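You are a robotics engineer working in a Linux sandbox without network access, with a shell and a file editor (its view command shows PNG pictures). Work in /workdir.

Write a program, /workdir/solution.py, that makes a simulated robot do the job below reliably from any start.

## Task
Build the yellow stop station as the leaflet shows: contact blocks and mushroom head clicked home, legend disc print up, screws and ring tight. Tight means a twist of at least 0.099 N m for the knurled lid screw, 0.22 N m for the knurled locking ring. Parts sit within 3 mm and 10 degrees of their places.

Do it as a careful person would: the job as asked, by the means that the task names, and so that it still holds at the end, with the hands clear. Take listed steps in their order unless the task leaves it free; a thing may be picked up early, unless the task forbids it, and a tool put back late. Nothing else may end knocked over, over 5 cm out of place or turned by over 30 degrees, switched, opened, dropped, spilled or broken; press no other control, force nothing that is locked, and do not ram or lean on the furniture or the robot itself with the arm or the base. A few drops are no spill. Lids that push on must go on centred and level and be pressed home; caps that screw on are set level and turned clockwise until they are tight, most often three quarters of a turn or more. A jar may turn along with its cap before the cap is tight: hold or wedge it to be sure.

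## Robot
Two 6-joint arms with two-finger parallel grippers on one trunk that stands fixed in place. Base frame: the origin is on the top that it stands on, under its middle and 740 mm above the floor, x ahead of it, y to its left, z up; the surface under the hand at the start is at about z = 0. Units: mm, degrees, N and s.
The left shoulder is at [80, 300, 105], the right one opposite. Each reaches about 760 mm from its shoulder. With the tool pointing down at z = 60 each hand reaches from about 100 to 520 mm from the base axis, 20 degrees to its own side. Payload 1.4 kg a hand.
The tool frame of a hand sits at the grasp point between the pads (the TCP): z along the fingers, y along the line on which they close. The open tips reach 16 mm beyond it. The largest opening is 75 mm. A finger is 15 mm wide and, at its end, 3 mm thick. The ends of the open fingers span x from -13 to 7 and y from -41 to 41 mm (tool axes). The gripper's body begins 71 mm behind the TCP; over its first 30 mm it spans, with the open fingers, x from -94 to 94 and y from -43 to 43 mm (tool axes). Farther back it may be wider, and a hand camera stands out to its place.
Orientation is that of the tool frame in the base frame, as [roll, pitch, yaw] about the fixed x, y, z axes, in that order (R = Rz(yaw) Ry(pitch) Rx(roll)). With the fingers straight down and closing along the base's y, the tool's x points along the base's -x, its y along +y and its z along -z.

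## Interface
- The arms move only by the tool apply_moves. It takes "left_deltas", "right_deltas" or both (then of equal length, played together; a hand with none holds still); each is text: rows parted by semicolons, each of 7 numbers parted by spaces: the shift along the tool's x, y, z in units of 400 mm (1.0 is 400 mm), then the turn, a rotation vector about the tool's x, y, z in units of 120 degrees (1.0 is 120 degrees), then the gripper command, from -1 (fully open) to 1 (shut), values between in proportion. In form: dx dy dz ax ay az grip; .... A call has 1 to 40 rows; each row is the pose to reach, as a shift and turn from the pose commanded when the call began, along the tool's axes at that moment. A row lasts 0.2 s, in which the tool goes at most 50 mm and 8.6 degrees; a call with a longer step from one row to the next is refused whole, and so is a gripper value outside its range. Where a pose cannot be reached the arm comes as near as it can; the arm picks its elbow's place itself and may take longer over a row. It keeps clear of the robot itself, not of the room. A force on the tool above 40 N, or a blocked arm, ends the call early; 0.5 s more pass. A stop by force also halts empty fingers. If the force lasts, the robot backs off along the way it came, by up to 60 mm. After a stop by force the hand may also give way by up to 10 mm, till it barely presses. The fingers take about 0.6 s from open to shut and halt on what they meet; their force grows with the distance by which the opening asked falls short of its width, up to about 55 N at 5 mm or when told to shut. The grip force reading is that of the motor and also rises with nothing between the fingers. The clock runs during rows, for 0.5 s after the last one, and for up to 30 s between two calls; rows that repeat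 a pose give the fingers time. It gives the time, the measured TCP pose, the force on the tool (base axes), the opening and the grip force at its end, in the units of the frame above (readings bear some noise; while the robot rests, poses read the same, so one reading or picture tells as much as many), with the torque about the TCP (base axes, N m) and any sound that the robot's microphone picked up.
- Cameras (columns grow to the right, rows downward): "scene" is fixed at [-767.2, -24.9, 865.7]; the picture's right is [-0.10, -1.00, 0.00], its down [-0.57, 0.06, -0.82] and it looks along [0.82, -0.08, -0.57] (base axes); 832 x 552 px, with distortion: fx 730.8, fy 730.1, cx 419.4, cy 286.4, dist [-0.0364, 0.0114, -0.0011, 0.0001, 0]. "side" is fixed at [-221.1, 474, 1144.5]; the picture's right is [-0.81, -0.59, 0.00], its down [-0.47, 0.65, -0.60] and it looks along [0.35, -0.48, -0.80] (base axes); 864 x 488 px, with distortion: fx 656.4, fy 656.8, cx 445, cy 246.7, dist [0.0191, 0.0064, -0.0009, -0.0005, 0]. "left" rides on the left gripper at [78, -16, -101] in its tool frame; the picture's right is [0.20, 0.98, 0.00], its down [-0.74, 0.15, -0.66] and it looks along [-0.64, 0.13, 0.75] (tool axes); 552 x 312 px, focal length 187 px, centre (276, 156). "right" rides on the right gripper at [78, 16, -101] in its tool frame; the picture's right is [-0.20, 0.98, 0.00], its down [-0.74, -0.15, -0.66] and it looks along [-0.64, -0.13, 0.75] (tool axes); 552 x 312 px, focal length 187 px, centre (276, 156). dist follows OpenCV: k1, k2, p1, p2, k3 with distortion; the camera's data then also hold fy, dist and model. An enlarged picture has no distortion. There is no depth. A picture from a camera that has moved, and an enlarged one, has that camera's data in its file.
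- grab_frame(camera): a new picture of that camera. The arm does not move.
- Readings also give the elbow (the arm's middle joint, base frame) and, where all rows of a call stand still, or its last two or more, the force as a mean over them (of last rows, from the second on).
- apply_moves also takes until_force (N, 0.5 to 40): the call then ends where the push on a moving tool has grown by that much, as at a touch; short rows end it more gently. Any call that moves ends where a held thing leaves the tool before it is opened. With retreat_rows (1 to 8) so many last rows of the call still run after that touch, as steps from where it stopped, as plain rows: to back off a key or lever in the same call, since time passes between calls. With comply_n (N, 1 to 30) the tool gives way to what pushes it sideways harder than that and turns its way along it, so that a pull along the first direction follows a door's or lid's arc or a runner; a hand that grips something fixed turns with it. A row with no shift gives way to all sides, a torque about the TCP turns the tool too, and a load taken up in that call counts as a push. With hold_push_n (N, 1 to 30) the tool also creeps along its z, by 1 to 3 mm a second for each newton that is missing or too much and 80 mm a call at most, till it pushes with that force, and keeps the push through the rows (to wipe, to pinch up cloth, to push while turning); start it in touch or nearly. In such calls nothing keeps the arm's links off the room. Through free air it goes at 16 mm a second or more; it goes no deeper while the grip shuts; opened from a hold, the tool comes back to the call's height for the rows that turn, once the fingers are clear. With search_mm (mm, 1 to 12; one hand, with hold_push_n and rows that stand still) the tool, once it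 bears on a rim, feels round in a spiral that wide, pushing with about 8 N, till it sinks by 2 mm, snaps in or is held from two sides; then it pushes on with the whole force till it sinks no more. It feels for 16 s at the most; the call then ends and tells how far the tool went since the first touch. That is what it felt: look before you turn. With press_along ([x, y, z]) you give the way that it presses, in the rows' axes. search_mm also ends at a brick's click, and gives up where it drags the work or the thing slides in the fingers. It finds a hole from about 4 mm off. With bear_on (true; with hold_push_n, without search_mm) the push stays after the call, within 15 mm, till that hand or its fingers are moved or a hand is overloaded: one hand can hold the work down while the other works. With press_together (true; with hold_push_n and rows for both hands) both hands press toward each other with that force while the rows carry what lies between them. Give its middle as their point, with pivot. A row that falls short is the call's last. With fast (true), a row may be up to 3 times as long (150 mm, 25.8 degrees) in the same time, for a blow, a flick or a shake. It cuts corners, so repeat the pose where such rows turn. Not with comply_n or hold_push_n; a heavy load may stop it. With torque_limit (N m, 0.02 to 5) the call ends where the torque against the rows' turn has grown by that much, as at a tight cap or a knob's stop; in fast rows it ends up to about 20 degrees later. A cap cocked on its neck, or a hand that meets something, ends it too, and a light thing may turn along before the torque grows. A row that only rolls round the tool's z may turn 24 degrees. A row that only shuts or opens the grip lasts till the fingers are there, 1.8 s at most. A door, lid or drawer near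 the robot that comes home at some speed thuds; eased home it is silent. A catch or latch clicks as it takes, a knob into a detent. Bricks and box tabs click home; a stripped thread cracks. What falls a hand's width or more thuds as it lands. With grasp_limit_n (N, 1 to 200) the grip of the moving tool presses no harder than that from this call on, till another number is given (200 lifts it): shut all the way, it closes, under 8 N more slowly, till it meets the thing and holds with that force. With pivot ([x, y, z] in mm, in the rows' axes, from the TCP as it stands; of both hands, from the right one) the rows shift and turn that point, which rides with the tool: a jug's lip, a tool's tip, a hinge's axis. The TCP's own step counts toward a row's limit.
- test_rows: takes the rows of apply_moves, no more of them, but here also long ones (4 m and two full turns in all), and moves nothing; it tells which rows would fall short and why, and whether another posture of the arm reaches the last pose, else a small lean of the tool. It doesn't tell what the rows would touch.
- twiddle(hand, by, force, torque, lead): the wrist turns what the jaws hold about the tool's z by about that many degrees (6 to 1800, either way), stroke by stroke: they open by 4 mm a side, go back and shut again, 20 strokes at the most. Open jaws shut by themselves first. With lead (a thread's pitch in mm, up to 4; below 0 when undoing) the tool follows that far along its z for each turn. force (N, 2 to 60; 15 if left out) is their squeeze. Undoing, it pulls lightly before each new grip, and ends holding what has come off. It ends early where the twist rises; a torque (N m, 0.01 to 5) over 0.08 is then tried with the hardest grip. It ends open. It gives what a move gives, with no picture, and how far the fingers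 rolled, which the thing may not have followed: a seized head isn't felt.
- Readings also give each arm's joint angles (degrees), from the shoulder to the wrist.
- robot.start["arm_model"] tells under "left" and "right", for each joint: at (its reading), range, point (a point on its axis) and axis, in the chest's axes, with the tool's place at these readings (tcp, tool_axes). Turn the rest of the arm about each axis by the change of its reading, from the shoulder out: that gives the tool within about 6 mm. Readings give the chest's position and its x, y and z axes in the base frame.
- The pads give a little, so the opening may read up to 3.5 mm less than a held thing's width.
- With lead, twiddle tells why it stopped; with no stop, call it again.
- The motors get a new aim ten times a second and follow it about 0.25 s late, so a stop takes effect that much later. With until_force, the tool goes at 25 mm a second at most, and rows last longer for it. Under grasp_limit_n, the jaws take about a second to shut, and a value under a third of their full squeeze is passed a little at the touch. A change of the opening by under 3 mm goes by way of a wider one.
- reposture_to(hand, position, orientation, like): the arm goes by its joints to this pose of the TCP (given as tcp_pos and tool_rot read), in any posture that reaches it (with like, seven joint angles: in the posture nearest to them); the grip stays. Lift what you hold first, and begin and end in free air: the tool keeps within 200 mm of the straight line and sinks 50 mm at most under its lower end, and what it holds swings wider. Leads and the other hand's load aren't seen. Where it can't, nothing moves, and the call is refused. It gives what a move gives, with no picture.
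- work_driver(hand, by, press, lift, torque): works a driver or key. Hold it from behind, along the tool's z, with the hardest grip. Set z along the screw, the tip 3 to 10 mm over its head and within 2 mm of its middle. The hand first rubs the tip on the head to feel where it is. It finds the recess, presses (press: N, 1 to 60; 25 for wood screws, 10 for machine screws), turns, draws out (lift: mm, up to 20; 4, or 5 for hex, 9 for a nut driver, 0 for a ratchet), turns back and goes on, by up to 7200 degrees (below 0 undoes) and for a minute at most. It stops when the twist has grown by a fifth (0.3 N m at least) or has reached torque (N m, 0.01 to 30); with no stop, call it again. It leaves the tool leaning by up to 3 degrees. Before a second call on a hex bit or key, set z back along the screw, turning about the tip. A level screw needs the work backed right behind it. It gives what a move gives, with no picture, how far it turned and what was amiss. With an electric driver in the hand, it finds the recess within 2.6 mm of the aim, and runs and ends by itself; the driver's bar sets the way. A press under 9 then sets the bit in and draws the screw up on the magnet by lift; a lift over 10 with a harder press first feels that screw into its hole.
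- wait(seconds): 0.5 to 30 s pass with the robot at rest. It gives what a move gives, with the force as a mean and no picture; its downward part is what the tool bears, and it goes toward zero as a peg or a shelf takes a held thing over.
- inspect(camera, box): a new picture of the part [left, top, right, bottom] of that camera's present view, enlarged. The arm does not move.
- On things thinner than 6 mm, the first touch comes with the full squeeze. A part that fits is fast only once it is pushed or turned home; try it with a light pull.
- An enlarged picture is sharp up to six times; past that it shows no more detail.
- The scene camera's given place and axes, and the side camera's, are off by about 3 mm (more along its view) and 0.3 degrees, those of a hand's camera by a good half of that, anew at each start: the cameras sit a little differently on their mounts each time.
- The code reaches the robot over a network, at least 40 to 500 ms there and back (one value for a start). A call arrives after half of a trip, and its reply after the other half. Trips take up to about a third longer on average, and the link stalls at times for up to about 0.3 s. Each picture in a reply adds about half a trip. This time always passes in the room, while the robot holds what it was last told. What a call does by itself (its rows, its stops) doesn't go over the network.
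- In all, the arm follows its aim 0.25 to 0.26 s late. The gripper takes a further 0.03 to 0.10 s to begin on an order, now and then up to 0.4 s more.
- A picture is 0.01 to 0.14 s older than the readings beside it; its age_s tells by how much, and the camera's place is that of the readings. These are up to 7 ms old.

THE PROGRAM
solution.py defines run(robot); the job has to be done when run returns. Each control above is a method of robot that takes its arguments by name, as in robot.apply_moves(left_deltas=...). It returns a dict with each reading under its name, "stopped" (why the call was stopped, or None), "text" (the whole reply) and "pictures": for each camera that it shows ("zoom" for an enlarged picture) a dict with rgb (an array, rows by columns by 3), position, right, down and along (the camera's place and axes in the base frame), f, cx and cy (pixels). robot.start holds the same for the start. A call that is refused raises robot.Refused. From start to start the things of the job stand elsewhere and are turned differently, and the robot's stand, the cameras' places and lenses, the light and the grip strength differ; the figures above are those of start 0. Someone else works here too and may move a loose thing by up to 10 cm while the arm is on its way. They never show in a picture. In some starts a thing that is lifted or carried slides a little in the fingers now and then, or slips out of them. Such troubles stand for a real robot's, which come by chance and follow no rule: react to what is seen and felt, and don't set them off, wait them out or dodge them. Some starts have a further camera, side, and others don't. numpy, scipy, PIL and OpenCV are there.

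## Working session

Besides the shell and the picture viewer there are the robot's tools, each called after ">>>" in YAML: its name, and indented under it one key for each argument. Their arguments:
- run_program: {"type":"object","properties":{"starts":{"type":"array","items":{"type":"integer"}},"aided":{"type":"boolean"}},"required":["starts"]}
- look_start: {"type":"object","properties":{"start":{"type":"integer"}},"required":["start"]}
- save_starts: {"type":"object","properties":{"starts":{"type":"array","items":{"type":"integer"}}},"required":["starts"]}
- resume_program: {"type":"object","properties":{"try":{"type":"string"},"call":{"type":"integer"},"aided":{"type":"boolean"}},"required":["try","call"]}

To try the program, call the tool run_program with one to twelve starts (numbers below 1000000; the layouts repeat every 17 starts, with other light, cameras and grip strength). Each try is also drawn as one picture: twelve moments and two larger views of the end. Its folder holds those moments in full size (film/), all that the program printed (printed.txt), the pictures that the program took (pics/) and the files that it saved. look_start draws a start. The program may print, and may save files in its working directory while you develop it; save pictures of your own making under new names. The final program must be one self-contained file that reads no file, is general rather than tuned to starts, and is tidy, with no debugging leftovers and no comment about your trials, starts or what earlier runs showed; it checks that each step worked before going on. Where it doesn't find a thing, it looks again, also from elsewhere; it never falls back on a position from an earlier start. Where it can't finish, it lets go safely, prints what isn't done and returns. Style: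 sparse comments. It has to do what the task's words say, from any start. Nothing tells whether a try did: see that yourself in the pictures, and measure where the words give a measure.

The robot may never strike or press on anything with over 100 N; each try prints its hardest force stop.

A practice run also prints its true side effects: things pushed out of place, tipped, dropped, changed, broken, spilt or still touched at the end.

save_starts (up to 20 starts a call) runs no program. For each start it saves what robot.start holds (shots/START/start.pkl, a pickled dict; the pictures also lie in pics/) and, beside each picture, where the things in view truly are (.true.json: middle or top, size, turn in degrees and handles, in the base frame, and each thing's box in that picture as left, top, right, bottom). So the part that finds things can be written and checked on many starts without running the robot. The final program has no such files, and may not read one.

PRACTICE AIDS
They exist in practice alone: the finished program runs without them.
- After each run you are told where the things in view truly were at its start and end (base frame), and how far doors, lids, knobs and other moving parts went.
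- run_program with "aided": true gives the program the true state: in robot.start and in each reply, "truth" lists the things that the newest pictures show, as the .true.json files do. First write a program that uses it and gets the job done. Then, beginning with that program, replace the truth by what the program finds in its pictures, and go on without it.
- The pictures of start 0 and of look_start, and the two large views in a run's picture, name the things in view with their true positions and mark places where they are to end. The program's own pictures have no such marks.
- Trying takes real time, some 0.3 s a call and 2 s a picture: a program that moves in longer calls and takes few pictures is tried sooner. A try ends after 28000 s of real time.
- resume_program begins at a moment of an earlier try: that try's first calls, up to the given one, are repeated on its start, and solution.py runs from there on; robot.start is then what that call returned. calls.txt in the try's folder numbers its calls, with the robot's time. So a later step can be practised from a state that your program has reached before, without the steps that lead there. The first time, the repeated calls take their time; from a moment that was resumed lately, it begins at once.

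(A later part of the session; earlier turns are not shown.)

```bash
cd /workdir; cat src/j_handling.py src/k_job.py src/z_debug.py
```

```text
# ---------------------------------------------------------------------------------------------- handling parts

PADS = shift(z=TIP - 3)


def confirm(arm, *things, border=8.0):
    """Measures things anew from where the hand is. One that isn't where it should be is given up for lost."""
    view = arm.view_of(*things, border=border)
    for thing in things:
        if arm.measure(view, thing) or thing.hand and find_in_hand(arm):
            continue
        if thing.hand:
            arm.chances = 0
        else:
            thing.lose()
        raise Trouble(f"the {thing.kind.name} is not where it should be")


def find_in_hand(arm, *hunches):
    """Looks for the held part wherever it may have slid or swung to between the pads."""
    thing, view = arm.load, arm.view_of(arm.load, border=25)
    slips = [PADS @ shift(x, 0, z) @ turn("y", angle) @ inv(PADS)
             for x, z in ((0, 0), (6, 0), (-6, 0), (0, 6), (0, -6)) for angle in range(-45, 46, 15)]
    poses = [arm.pose @ local for local in hunches] + [arm.pose @ slip @ thing.local for slip in slips]
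    support, pose = arm.best_of(view, thing, poses, thing.leeway + 0.01 * np.eye(6))
    if support > thing.kind.least:
        thing.put(inv(arm.pose) @ pose, thing.leeway / 9, arm)
    return support > thing.kind.least and arm.measure(view, thing)


def withdraw(arm, rise=12.0):
    """Lifts the hand and draws it back along its fingers, as far as the arm reaches."""
    for stages in (slice(2, 4), slice(2, 3), slice(1, 2)):
        poses = approach(arm.pose, rise)[stages]
        if not np.isnan(arm.joints_for(poses)).any():
            return arm.glide(*poses)


def take(arm, thing, tool):
    """Notes that the shut fingers have drawn the part between them."""
    seen = untwist(inv(arm.pose @ PADS) @ thing.pose @ tool @ PADS)
    A = adjoint(tool @ PADS)
    thing.put(PADS @ twist(seen * [1, 0, 1, 0, 1, 0]) @ inv(tool @ PADS),
              A @ np.diag(np.square([0.7, 0.3, 0.7, 0.7, 2, 1.0])) @ A.T, arm)
    arm.load = thing


def let_go(arm, wider):
    thing, pose, arm.load = arm.load, arm.load.pose, None
    thing.put(pose, spread(pose, 1, 1, 1, 2))
    arm.open(arm.gap + wider)


def pick(world, arm, thing, grasp, makeshift):
    def goal(stage=0):
        return approach(skewed(thing.pose @ grasp.pose, *makeshift))[stage]

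    park(world.other(arm))
    arm.travel(goal(3), opening(grasp, makeshift[0]))
    planned = goal()
    if recognise(arm, thing.kind, thing.middle) is not thing and not thing.lost:
        confirm(arm, thing, border=20)
    if thing.lost or norm(untwist(inv(planned) @ goal()) * [1, 1, 1, 0.6, 0.6, 0.6]) > 9:
        raise Trouble(f"the {thing.kind.name} has been moved")
    arm.glide(goal(2))
    for _ in range(3):
        arm.settle(goal(2), 8)
        confirm(arm, thing)
        if norm((arm.pose - goal(2))[:2, 3]) < 1.5:
            break
    arm.sink(goal())
    for _ in range(3):
        log("  at grasp", (arm.pose - goal())[:3, 3])  #dbg
        if norm((arm.pose - goal())[:3, 3] * [0.5, 0.5, 1]) < 1.3:
            break
        arm.settle(goal(), 6)
    arm.shut()
    log("  shut", arm.gap, grasp.width, arm.reply[arm.name + "_grasp_force"])  #dbg
    where, as_it_lay = arm.pose, inv(arm.pose) @ thing.pose
    if arm.gap > max(1, grasp.width - 6):
        take(arm, thing, grasp.pose)
        withdraw(arm)
        if arm.measure(arm.view_of(thing), thing) or find_in_hand(arm, as_it_lay):
            return
        arm.glide(shift(z=12) @ where)
        arm.sink(where)
        arm.load = None
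    thing.lose()
    arm.open(opening(grasp, makeshift[0]))
    raise Trouble(f"the {thing.kind.name} was not grasped")


def set_down(world, arm, pose):
    def goal(stage=0):
        return approach(pose @ inv(thing.local))[stage]

    thing = arm.load
    arm.travel(goal(3))
    if not arm.measure(arm.view_of(thing), thing):
        find_in_hand(arm)
    arm.glide(goal(2))
    arm.sink(shift(z=-0.5) @ goal())
    let_go(arm, 10)
    pose = nearest_like(thing.kind, levelled(thing.kind, thing.pose), thing.pose)
    thing.put(pose, spread(pose, 2, 0.2, 0.1, 3))
    withdraw(arm)
    if recognise(arm, thing.kind, thing.middle) is not thing and not thing.lost:
        confirm(arm, thing, border=20)


def fetch(world, kind, places):
    """Gets a part into a hand so that it can go into one of the places, by way of the table if need be."""
    for _ in range(6):
        if not search(world, [world.station]):
            raise Trouble("the base is not to be seen")
        arm = next((arm for arm in world.arms if arm.load), None)
        if arm is None:
            things = [thing for thing in world.things if thing.kind is kind]
            for camera in world.fixed:
                scan(camera)
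            search(world, things + [world.station])
            things = [thing for thing in things if not thing.lost]
            if not things or world.station.lost:
                raise Missing(f"the {kind.name} or the base is not to be seen")
            thing = min(things, key=lambda thing: norm(thing.middle - world.station.middle))
            arm, grasp, makeshift, direct = choose_grasp(world, thing, places)
            if not arm.met:
                meet(world, arm)
                continue
            arm.chances = 3 * direct
            pick(world, arm, thing, grasp, makeshift)
        place, pose = choose_target(world, arm, places)
        if place:
            return arm, place, pose
        set_down(world, arm, pose)
    raise Trouble(f"the {kind.name} can't be grasped as it has to be")


def recover(world):
    """Gets the hands clear after a step that went wrong."""
    for arm in world.arms:
        with contextlib.suppress(Trouble):
            if arm.grip == 1 and not arm.load:
                arm.open(arm.gap + 8)
            if arm.pose[2, 3] < 70 or Space(world, arm).clearance(arm.joints[None], arm.gap)[0] < 10:
                withdraw(arm, 20)
            if arm.met:
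                scan(arm)


def insist(world, step, *arguments, tries=9):
    """Does a step, and again if it goes wrong."""
    while True:
        try:
            return step(world, *arguments)
        except Trouble as trouble:
            tries -= 3 if isinstance(trouble, Missing) else 1
            print(f"{trouble}; {'trying again' if tries > 0 else 'giving up'}")
            log("TROUBLE", trouble, "t=%.0f" % max(arm.reply["clock"] for arm in world.arms))  #dbg
            recover(world)
            if tries <= 0:
                raise
# ---------------------------------------------------------------------------------------------- the job

SLOTS = [Place(shift(x, 0, 13.9), 0, 6.1, 50, 12, 14) for x in (-17, 0, 17)]
NOTCHES = [Place(shift(x, 0, 23.4), 11.5, 18.6, 37, 12, 0) for x in (-35.6, 35.6)]
LID_PLACE = Place(shift(z=43), 0, 5, 22, 12, 15)
HOLES = [Place(shift(s * 28, s * 27, 77), 14, 33.6, 42, 20, 0) for s in (1, -1)]
DISC_PLACE = Place(shift(z=77), 7.5, 14.3, 33, 12, 0)
RING_PLACE = Place(shift(z=79), 9.5, 12.3, 31, 5, 0)
HEAD_PLACE = Place(shift(z=92.7), 0, 9.8, 18, 12, 20)
STEPS = [(RED_BLOCK, SLOTS[::2]), (GREEN_BLOCK, SLOTS[1:2]), (RED_BLOCK, SLOTS[::2]), (GROMMET, NOTCHES),
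         (GROMMET, NOTCHES), (LID, [LID_PLACE]), (SCREW, HOLES), (SCREW, HOLES), (DISC, [DISC_PLACE]),
         (RING, [RING_PLACE]), (HEAD, [HEAD_PLACE])]

# Width and height of the pinch, how high the part stands on the start of its thread, the turn from there to its
# seat, and the twist in N m to leave it with.
Thread = collections.namedtuple("Thread", "width height start angle twist")
THREADS = {SCREW: Thread(15.4, 4, 3, 1450, 0.16), RING: Thread(31.3, 3, 9.5, 2200, 0.29)}
ROLL_FRICTION = SLACK[5] * STIFFNESS[5]


def offset(world, thing, place):
    """How a part stands to its place: the shift of its lowest point and its turn."""
    seat, foot = world.station.pose @ place.pose, shift(z=thing.model.points[:, 2].min())
    return untwist(inv(seat @ foot) @ nearest_like(thing.kind, thing.pose, seat) @ foot)


def offer(world, arm, place, goal):
    """Brings the held part in line with its place, just above where it enters."""
    thing = arm.load
    arm.travel(goal(place.clear + 3))
    confirm(arm, world.station, thing, border=15)
    arm.settle(goal(place.clear + 3), 6)
    confirm(arm, world.station, thing)
    arm.glide(goal(place.clear), goal(place.entry + 5), speed=0.2)
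    for count in range(8):
        arm.settle(goal(place.entry + 4))
        thing.loosen(np.diag(np.square([0.05, 0.05, 0.05, 0.1, 0.1, 0.1])))
        confirm(arm, world.station, thing)
        miss = offset(world, thing, place)
        log("  miss", miss)  #dbg
        if norm(miss[:2]) < 0.7 + 0.2 * count and abs(miss[3:5 if thing.kind.round else 6]).max() < 1.3:
            return
    raise Trouble(f"the {thing.kind.name} doesn't come in line with its place")


def lower(world, arm, place, goal):
    """Lets the held part down into its place and presses it home if it needs that."""
    thing, arm.clicked = arm.load, False
    for height in [place.entry - 6] * (place.entry > place.release + 12) + [place.release]:
        for effort in (1, 1.5, 2):
            arm.sink(goal(height + 1 - 2 * effort))
            if place.force:
                arm.press(thing.pose[:3, 3], effort * place.force)
            confirm(arm, world.station, thing)
            log("  lowered", height, offset(world, thing, place), arm.clicked)  #dbg
            down = offset(world, thing, place)[2] < min(height + 3, (height + place.entry) / 2)
            if down and (arm.clicked or not place.force or thing.kind is LID):
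                break
        if not down:
            raise Trouble(f"the {thing.kind.name} doesn't go in")
    if place.force and thing.kind is not LID and not arm.clicked:
        before = arm.pose[2, 3]
        arm.press(thing.pose[:3, 3], -6)
        if arm.pose[2, 3] > before + 3:
            raise Trouble(f"the {thing.kind.name} doesn't click home")


def height_of(world, arm, thing, place):
    """How high a loose part stands above its place; inf if it isn't in line with it."""
    seat = nearest_like(thing.kind, world.station.pose @ place.pose, thing.pose)
    thing.put(seat, thing.leeway)
    view = arm.view_of(world.station, thing, border=12)
    arm.measure(view, world.station)
    seat = nearest_like(thing.kind, world.station.pose @ place.pose, seat)
    poses = shift(z=np.arange(0, place.entry + 2, 2.5)) @ seat
    support, pose = arm.best_of(view, thing, poses, np.diag(np.square([0.8, 0.8, 1.2, 1.5, 1.5, 1])))
    thing.put(pose, spread(pose, 1, 1, 1, 2))
    log("  height", thing.kind.name, "%.2f" % support, offset(world, thing, place))  #dbg
    return offset(world, thing, place)[2] if support > thing.kind.least - 0.1 else np.inf


def put_in(world, kind, places):
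    """Fetches a part and leaves it in one of the places, a threaded one on the start of its thread."""
    def goal(height):
        return world.station.pose @ shift(z=height) @ place.pose @ like @ inv(thing.local)

    arm, place, like = fetch(world, kind, places)
    thing = arm.load
    arm.chances -= 1
    offer(world, arm, place, goal)
    clear = goal(place.clear)
    try:
        lower(world, arm, place, goal)
    except Trouble:
        arm.glide(shift(z=clear[2, 3] - arm.pose[2, 3]) @ arm.pose)
        raise
    let_go(arm, 7)
    withdraw(arm, 20)
    if not place.force and kind is not RING:
        height = height_of(world, arm, thing, place)
        if height > (THREADS[kind].start if kind in THREADS else 0) + 2.5:
            if height == np.inf:
                thing.lose()
            raise Trouble(f"the {kind.name} has not dropped into its place")
    return thing, place


def widest_stroke(world, arm, thing, place, thread):
    """Pinches about a part's axis, 3 degrees apart, that make the widest clockwise turn there is room for."""
    tools = np.array([place.pose @ pinch(thread.height, azimuth, 0) for azimuth in range(180, -180, -3)])
    ways = np.stack([shift(z=up) @ world.station.pose @ tools for up in (-1, 5)])
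    free = Space(world, arm, [thing]).strain(ways, thread.width + 9) < 4
    order = np.roll(np.arange(len(free)), -free.argmin())
    runs = [list(run) for ok, run in itertools.groupby(order, free.__getitem__) if ok]
    if max(map(len, runs), default=0) < 20:
        raise Trouble(f"there is no room to turn the {thing.kind.name}")
    return tools[max(runs, key=len)]


def wring(arm, path, twist):
    """Turns on in small steps, with the hardest grip and bearing down, and tells whether the twist was reached."""
    lead, felt = arm.lead(arm.pose[:3, 3], 8), []
    arm.shut()
    arm.send(path[0] + np.outer([0.3, 0.7, 1], lead))
    for joints in path[1:]:
        arm.send([joints + lead])
        felt.append(arm.reply[arm.name + "_ft_torque"][2] - ROLL_FRICTION)
        if len(felt) > 2 and min(np.mean(felt[-3:]), felt[-1]) > twist or len(felt) > 7 and max(felt) < 0.4 * twist:
            break
    log("  wring", np.array(felt), "z %.1f" % arm.pose[2, 3])  #dbg
    arm.send(np.linspace(arm.commanded, arm.joints, 3)[1:])
    return np.mean(felt[-3:]) > twist


def screw_down(world, thing, place):
    """Runs a part down its thread stroke by stroke and tightens it."""
    def joints(poses, up=0.0):
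        return arm.joints_for(shift(z=up) @ world.station.pose @ poses)

    thread, limit, turned = THREADS[thing.kind], 0.1, 0
    if not search(world, [world.station]):
        raise Trouble("the base is not to be seen")
    arm = world.nearest_arm
    park(world.other(arm))
    tools, gap = widest_stroke(world, arm, thing, place, thread), thread.width + 9
    arm.open(gap)
    above = next((up for up in (26, 22, 18) if not np.isnan(joints(tools[0], up)).any()), 14)
    arm.travel(joints(tools[0], above))
    confirm(arm, world.station, border=15)
    arm.settle(shift(z=above) @ world.station.pose @ tools[0], 6)
    arm.sink(world.station.pose @ tools[0], 20)
    for _ in range(30):
        path = joints(tools, -1)
        arm.shut(28)
        if abs(arm.gap - thread.width) > 4:
            raise Trouble(f"the {thing.kind.name} is not between the fingers")
        free = arm.send(arm.rows_along(path, 3.4), fast=True, torque_limit=limit)
        reached = abs(path[:, 5] - arm.joints[5]).argmin()
        turned += 3 * reached
        log("  stroke", turned, free, arm.gap, arm.reply[arm.name + "_ft_torque"], "t=%.0f" % arm.reply["clock"])  #dbg
        arm.open(gap)
        arm.send(arm.rows_along(joints(tools[max(reached, 1)::-1], 1), 3.4), fast=True)
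        world.station.loosen(spread(world.station.pose, 0.3, 0, 0, 0.5))
        arm.measure(arm.view_of(world.station), world.station)
        if free and turned < 1.2 * thread.angle:
            continue
        arm.settle(world.station.pose @ tools[0], 6)
        tight = wring(arm, joints(tools[0] @ turn("z", np.arange(0, 50, 2))), thread.twist)
        arm.open(gap)
        if tight:
            arm.glide(shift(z=above) @ arm.pose)
            height_of(world, arm, thing, place)  #dbg
            return
        if turned > 1.7 * thread.angle:
            break
        limit += 0.02
        arm.settle(world.station.pose @ tools[0], 6)
    raise Trouble(f"the {thing.kind.name} doesn't get tight")


def join(world, thing, place):
    """Makes a part that is in its place a part of the station."""
    station, solids, sign = world.station, world.station.model.solids, world.station.kind.sign
    if thing.kind is LID:
        solids, sign = [solids[0], box(-37, 37, -36, 36, 10, 43, "black", weight=0)], LID.sign._replace(height=68)
        station.loosen(spread(station.pose, 0.5, 1, 0.5, 0.5))
    station.kind = Kind(BASE.name, solids + [solid.moved(place.pose) for solid in thing.model.solids],
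                        station.bodies + carried(thing.bodies, place.pose), sign, 2, least=BASE.least)
    station.model, station.bodies = station.kind.model, station.kind.bodies
    station.loosen(spread(station.pose, 0.3, 0, 0, 0.3))
    world.things.remove(thing)
    world.filled.append(place)


def vacant(world, places):
    """The places that are still free. The slots are filled from the near end, as the fingers are broad on the far side."""
    places = [place for place in places if not any(place is filled for filled in world.filled)]
    places.sort(key=lambda place: norm((world.station.pose @ place.pose)[:3, 3] - SHOULDER[world.nearest_arm.name]))
    return places if world.filled else places[:1]


def assemble(world):
    for kind, places in STEPS[len(world.filled):]:
        thing, place = insist(world, put_in, kind, vacant(world, places))
        if kind in THREADS:
            insist(world, screw_down, thing, place, tries=3)
        join(world, thing, place)
        checkpoint(world, "DONE " + kind.name)  #dbg


def stand_clear(world):
    """Sets down whatever a hand still holds and takes both hands away."""
    for arm in world.arms:
        with contextlib.suppress(Trouble):
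            if arm.load:
                arm.chances = 0
                set_down(world, arm, choose_target(world, arm, STEPS[len(world.filled)][1])[1])
        with contextlib.suppress(Trouble):
            park(arm)


def run(robot):
    robot = Counting(robot)  #dbg
    world = debug_world(robot)  #dbg
    if world is None:  #dbg
      world = World(robot)  #dbg
      debug_setup(world)  #dbg
    try:
        if not any(arm.met for arm in world.arms):  #dbg
          insist(world, survey, tries=3)  #dbg
          debug_survey(world)  #dbg
        assemble(world)
    except Trouble as trouble:
        missing = ", ".join(kind.name for kind, _ in STEPS[len(world.filled):])
        print(f"Not done, as {trouble}: {missing}")
    stand_clear(world)
    log("END", len(world.filled), "t=%.0f" % max(arm.reply["clock"] for arm in world.arms), "cpu %.0f" % time.process_time(), "rss %.0f" % (__import__("resource").getrusage(0).ru_maxrss / 1e3))  #dbg
import pickle, time, os
from PIL import Image
np.set_printoptions(precision=2, suppress=True, linewidth=220)
DBG = dict(n=0, log=None, save=True)
def log(*a):
    if DBG['log'] is None: DBG['log'] = open('log.txt', 'w', buffering=1)
    print(*a, file=DBG['log'])
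def overlay(view, fit):
    im = (255 * (view.rgb / 255.)**0.7).astype(np.uint8); o = fit.outline
    if len(o.points):
        ok = (o.strength * np.exp(-0.5 * (o.misses(fit.pose) / 1.5)**4)).max(1) if hasattr(o, 'found') else np.zeros(len(o.points))
        for (x, y), s in zip(np.round(o.pixels(fit.pose)).astype(int), ok):
            if 0 <= y < im.shape[0] and 0 <= x < im.shape[1]: im[y, x] = (0, 255, 0) if s > 0.4 else (255, 0, 255)
    return im
def debug_fit(cam, view, thing, fit, good, loose=False):
    DBG['n'] += 1; name = thing.kind.name if thing else 'fingers'
    log('  fit%03d' % DBG['n'], cam.name, name + ('(held)' if thing and thing.hand else ''), ('ok' if good else 'BAD')+' LOOSE'*int(loose), 's=%.2f z=%.1f len=%d' % (fit.support, fit.surprise, fit.length), untwist(inv(fit.guess) @ fit.pose))
    if DBG['save']:
        os.makedirs('fits', exist_ok=True); im = overlay(view, fit)
        cv2.putText(im, '%d %s %.2f' % (DBG['n'], name, fit.support), (3, 14), 0, 0.5, (255, 0, 0), 1)
        Image.fromarray(im).save('fits/%03d.jpg' % DBG['n'], quality=92, subsampling=0)
def debug_send(arm, played):
    if played and sounds(arm.reply): log('  SOUND', arm.name, arm.reply['clock'], sounds(arm.reply))
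    if not played: log('  STOP', arm.name, arm.reply['clock'], arm.reply['stopped'], [l for l in arm.reply['text'].split('\n') if 'reach' in l], arm.reply[arm.name + '_contact_force'])
def sounds(r):
    return [l for l in r['text'].split('\n') if not l.startswith(('left', 'right', 'clock', 'chest'))]
import sys, types
class Counting:
    def __init__(s, robot): s.r = robot; s.n = 0; s.start = robot.start; s.Refused = robot.Refused
    def __getattr__(s, k):
        f = getattr(s.r, k)
        def g(**a):
            s.n += 1; s.last = f(**a); return s.last
        return g
class _P(pickle.Pickler):
    def persistent_id(s, o):
        if isinstance(o, Counting): return ('robot',)
        if isinstance(o, (Kind, Place, type, types.FunctionType)):
            for k, v in globals().items():
                if v is o and (k.isupper() or getattr(v, '__module__', 0) == Kind.__module__): return ('g', k)
                if isinstance(v, list) and k.isupper():
                    for i, u in enumerate(v):
                        if u is o: return ('l', k, i)
def checkpoint(w, name, *extra):
    n = w.robot.n
    with open('ck_%d.pkl' % n, 'wb') as f: _P(f).dump((w, n, extra))
    log('CHECKPOINT', n, name, 't=%.0f' % max(a.reply['clock'] for a in w.arms))
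def restore(robot):
    class U(pickle.Unpickler):
        def persistent_load(s, p): return robot if p[0] == 'robot' else globals()[p[1]] if p[0] == 'g' else globals()[p[1]][p[2]]
    w, robot.n, extra = U(open(open('/workdir/dev/resume.txt').read().strip(), 'rb')).load()
    return (w,) + extra
def debug_hunch(view, kind, score, fit, eye):
    P = eye @ fit.pose
    if DBG.get('hunch'): log('      hunch', kind.name, P[:3, 3], 'up %.1f yaw %.0f' % (P[2, 2], np.degrees(np.arctan2(P[1, 1], P[0, 1])) - 90), 'tpl %.2f sup %.2f' % (score, fit.support))
def debug_recognise(cam, view, kind, spot, others, pose, merit, rest):
    log('    rec', cam.name, kind.name, spot, 'merit %.2f' % merit, *([] if pose is None else [pose[:3, 3], 'up', pose[2, :3], 'ASKEW' * (rest is None)]))
    if DBG.get('rec'):
        os.makedirs('rec', exist_ok=True); DBG['r'] = DBG.get('r', 0) + 1
        pic = dict(rgb=view.rgb, f=view.focal, cx=view.centre[0] + .5, cy=view.centre[1] + .5)
        pickle.dump((cam.name, pic, cam.eye, cam.tone, kind.name, spot, [([(s.points, s.material, s.weight, s.crease) for s in m.solids], p) for m, p in others[-2:]], merit), open('rec/%03d.pkl' % DBG['r'], 'wb'))
def start_number(): return int(os.getcwd().split('start')[-1])
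def debug_world(robot):
    if robot.start.get('clock', 0) > 0 or 'pictures' not in robot.start or 'scene' not in robot.start['pictures']: return restore(robot)[0]
def debug_setup(w):
    if os.path.exists('/workdir/dev/noside') and start_number() % 2 == 0: w.fixed = w.fixed[:1]
    log('START', start_number(), 'layout', start_number() % 17, [c.name for c in w.fixed])
def debug_survey(w):
    exec(open('/workdir/dev/stub.py').read(), globals()); compare(w); checkpoint(w, 'survey')
```

```bash
cd /workdir; grep -n "def choose_target" -A32 old/src_024/g_planning.py; cat dev/ed.py dev/L.sh dev/env.sh; cat dev/tplan.py; cat dev/stub.py; grep -h "wring" runs/024*/log.txt | cut -c1-200
```

```text
207:def choose_target(world, arm, places):
208-    """Where a part is to go as it is held: a place and a like turn, or else no place and a pose on the table."""
209-    thing, kind, space = arm.load, arm.load.kind, Space(world, arm)
210-    held = [Grasp(inv(thing.local), arm.gap, 0, 0)]
211-    if arm.chances > 0:
212-        costs = fitting_costs(space, kind, held, places, (0, 0))[:, 0]
213-        index, like = np.unravel_index(costs.argmin(), costs.shape)
214-        log("  target", index, "%.1f" % costs.min())  #dbg
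215-        if costs.min() < np.inf:
216-            return places[index], kind.turns[like]
217-    spaces = [Space(world, either, [thing]) for either in world.arms]
218-    ends = np.array([fitting_costs(either, kind, kind.grasps, places).min((0, 2)) for either in spaces])
219-    poses, _, rest = stopovers(world, thing, spaces, ends)
220-    costs = grasp_costs(space, kind, held, shift(z=1) @ poses, None, (0, 0))[:, 0] + np.minimum(rest, 99)[:, None]
221-    index, like = np.unravel_index(costs.argmin(), costs.shape)
222-    log("  target table", poses[index][:3, 3], "%.1f" % costs.min(), "rest %.1f" % rest[index])  #dbg
223-    if costs.min() == np.inf:
224-        raise Trouble(f"the {kind.name} can't be set down as it is held")
225-    return None, poses[index] @ kind.turns[like]
def sub(f,a,b,n=1):
    p='/workdir/src/'+f;s=open(p).read();assert s.count(a)>=1,(f,a);open(p,'w').write(s.replace(a,b) if n==0 else s.replace(a,b,n))
def cut(f,a,b,new):
    "replace from the start of a up to the start of b"
    p='/workdir/src/'+f;s=open(p).read();i=s.index(a);j=len(s) if b is None else s.index(b,i+1);open(p,'w').write(s[:i]+new+s[j:])
#!/bin/bash
# L.sh start [from-pattern-count]
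d=$(ls -d /workdir/runs/*_start$1 | tail -1)
grep -v ' ok s=0.[789]' $d/log.txt | grep -v ' ok s=1' | grep -v ' rec ' | grep -v '  miss' | grep -v 'at grasp' | cut -c1-${2:-170}
export OMP_NUM_THREADS=1 OPENBLAS_NUM_THREADS=1 MALLOC_MMAP_THRESHOLD_=400000000 MALLOC_TRIM_THRESHOLD_=800000000 PYTHONPATH=$PYTHONPATH:/workdir/dev:/workdir
exec(open('/workdir/dev/sol.py').read());exec(open('/workdir/dev/stub.py').read())
import sys
class R: pass
for s in map(int,sys.argv[1:]):
    r=R();r.start=pickle.load(open(f'/workdir/shots/{s}/start.pkl','rb'));w=World(r);populate(w,s%17);w.belief.mean[w.arms[0].stand]=[float(os.environ.get('DX',0)),float(os.environ.get('DY',0)),0];t0=time.time()
    for a in w.arms: a.joints=TUCKED+[-30 if a.name=='right' else 10,0,0,0,0,0]
    min(w.arms,key=lambda a:norm(w.station.middle-SHOULDER[a.name])).met=True
    print('== layout',s,w.station.pose[:2,3]);out=[]
    for kind,places in STEPS:
        th=min([t for t in w.things if t.kind is kind],key=lambda t:norm(t.middle-w.station.middle));places=vacant(w,places);o=kind.name[:5];pl=None
        for k in range(5):
            try:
                L=[];log=lambda *a:L.append(a);arm,g,sk,direct=choose_grasp(w,th,places);arm.met=True
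                P=th.pose;arm.joints,q0=arm.joints_for(P@g.pose),arm.joints;th.put(inv(arm.pose)@P,np.eye(6),arm);arm.load=th;arm.gap=g.width;arm.chances=3*direct
                pl,M=choose_target(w,arm,places)
            except Trouble as e: o+=' FAIL@'+str(th.pose[:2,3])+str(e);arm.load=None;break
            finally: arm.load=None;arm.joints=q0
            o+=' %s%s/%s%s'%(arm.name[0],L[0][4][6:],L[0][6][5:],('*' if g.cost>=ROUGH else '')+(str(sk)+L[0][-1] if any(sk) else ''))
            if pl: break
            th.put(M,np.eye(6))
        join(w,th,pl or places[0]);out.append(o)
    print('  ',' | '.join(out),'%.0fs'%(time.time()-t0))
KINDS={'stop station base':BASE,'stop station lid':LID,'red block':RED_BLOCK,'green block':GREEN_BLOCK,'cable grommet':GROMMET,'knurled lid screw':SCREW,'knurled locking ring':RING,'mushroom head':HEAD,'legend disc':DISC,'screw holder':HOLDER,'stop station leaflet':LEAFLET}
LAYOUTS=pickle.load(open('/workdir/dev/layouts.pkl','rb'))
def true_pose(t,kind):
    c=np.array(t['centre'],float)
    if kind is SCREW:
        R=turn('z',t['yaw'])@turn('x',90);c=c+R[:3,:3]@[0,0,10];return shift(c[0],c[1],7.7)@turn('z',t['yaw']-90)@turn('y',90)
    return shift(c[0],c[1],30 if kind is DISC else 0)@turn('z',t['yaw'])
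def populate(w,layout):
    for t in LAYOUTS[layout]:
        k=KINDS[t['name']];th=[u for u in w.things if u.kind is k and u.anchor is None][0];P=true_pose(t,k);th.put(P,spread(P,1,.2,.1,1));w.ground.append(P[:2,3])
    P=w.leaflet.pose;back = max([85] + [(move(inv(P), balls[0])[:, 1] + radii).max() + 3 for balls, radii in w.visited])
    w.leaflet.bodies = LEAFLET.bodies + [slab(-900, 900, back, 500, 0, 900)]
def compare(w):
    lay=int(os.getcwd().split('start')[-1])%17;out=[];T=[(KINDS[t['name']],true_pose(t,KINDS[t['name']])) for t in LAYOUTS[lay]]
    E=[P for k,P in T if k is BASE][0][:3,3]-w.station.pose[:3,3]
    for th in w.things:
        if th.anchor is None: out.append(th.kind.name+' MISSING');continue
        P=min([P for k,P in T if k is th.kind],key=lambda P:norm(P[:3,3]-th.pose[:3,3]));d=th.pose[:3,3]+E-P[:3,3]
        a=min(norm(untwist(inv(P@M)@th.pose)[3:]) for M in th.kind.turns)
        out.append('%s %.0f/%.0f%s'%(th.kind.name[:4],norm(d[:2]),a*(not th.kind.round or a>12),' WRONG' if norm(d[:2])>15 or a>15 else ''))
    log('SURVEY',lay,E.round(),'t=%.0f n=%d'%(w.arms[0].reply['clock'],w.robot.n),*out)
  wring [0.06 0.13 0.08 0.11 0.12 0.15 0.14 0.16 0.14 0.09 0.23 0.22] z 90.7
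  wring [0.08 0.19 0.28] z 92.7
  wring [0.05 0.06 0.06 0.03 0.09 0.1  0.18 0.09 0.12 0.18 0.26] z 94.4
  wring [0.2  0.11 0.22] z 94.1
  wring [0.18 0.15 0.26 0.21 0.28 0.36 0.37] z 94.5
  wring [0.14 0.08 0.13 0.13 0.14 0.15 0.16 0.08 0.22 0.26] z 93.2
  wring [0.09 0.08 0.22 0.21] z 93.1
  wring [0.05 0.07 0.07 0.15 0.15 0.13 0.12 0.3  0.24 0.29 0.31 0.37] z 93.6
  wring [-0.11 -0.    0.11  0.12  0.06  0.08  0.11  0.23  0.13  0.15  0.13  0.15  0.19  0.26] z 93.5
  wring [-0.14 -0.04  0.07  0.17  0.17  0.14  0.17  0.25] z 93.5
  wring [0.11 0.12 0.12 0.15 0.12 0.25] z 91.5
```

```bash
cd /workdir; grep -h "  shut" runs/02[34]*/log.txt | awk '{print $3, $2-$3}' | sort -n | awk '{a[$1]=a[$1]" "$2} END{for(k in a) print k, a[k]}'; ls runs | tail -15; ls runs/024_start1021; nproc; free -g
```

```text
3.4  -3.3 -3.4
15.4  -0.5 -0.6 -0.6 -0.7 -0.7 -0.7 -0.7 -0.7 -0.8 -0.8 -0.8 -0.8 -0.8 -0.8 -0.8 -0.9 -1 -1 -1 -1 -1.1 -1.1 -1.2
56.6  -0.8 -1.4 -1.7 -1.8 -1.9
38.2  -1.3 -1.4 -1.5
21  -0.6 -0.8 -0.8 -0.8 -0.9 -0.9 -1 -1 -1 -1 -1.1 -1.1 -1.1 -1.1 -1.2 -1.2 -1.2 -1.3 -1.3 -1.3 -1.3
20.6  0 0 0.1 0.1 0.1 0.1 0.2 0.4
15  -1 -1.1 -1.1
33.6  -0.4 -0.4 -0.4 -0.4 -0.5 -0.5 -0.5 -0.5 -0.5 -0.6 -0.6 -0.6 -0.6 -0.6 -0.6 -0.7 -0.7 -0.7 -0.7 -0.7 -0.7 -0.8 -0.8 -0.8 -0.8 -0.8 -0.8 -0.9 -0.9 -0.9 -1 -1 -1.1 -1.1 -1.1
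31.3  -0.8 -1.1 -1.3 -1.3 3.2
019_start3
020_start3
021_start3
022_start14
022_start3
023_start2
023_start3
024_start1021
024_start1025
024_start1026
024_start1028
024_start1029
024_start1032
024_start1033
024_start1035
calls.txt
ck_101.pkl
ck_126.pkl
ck_153.pkl
ck_178.pkl
ck_212.pkl
ck_305.pkl
ck_333.pkl
film
film.png
fits
log.txt
pics
printed.txt
solution.py
2
               total        used        free      shared  buff/cache   available
Mem:               3           0           3           0           0           3
Swap:              0           0           0
```

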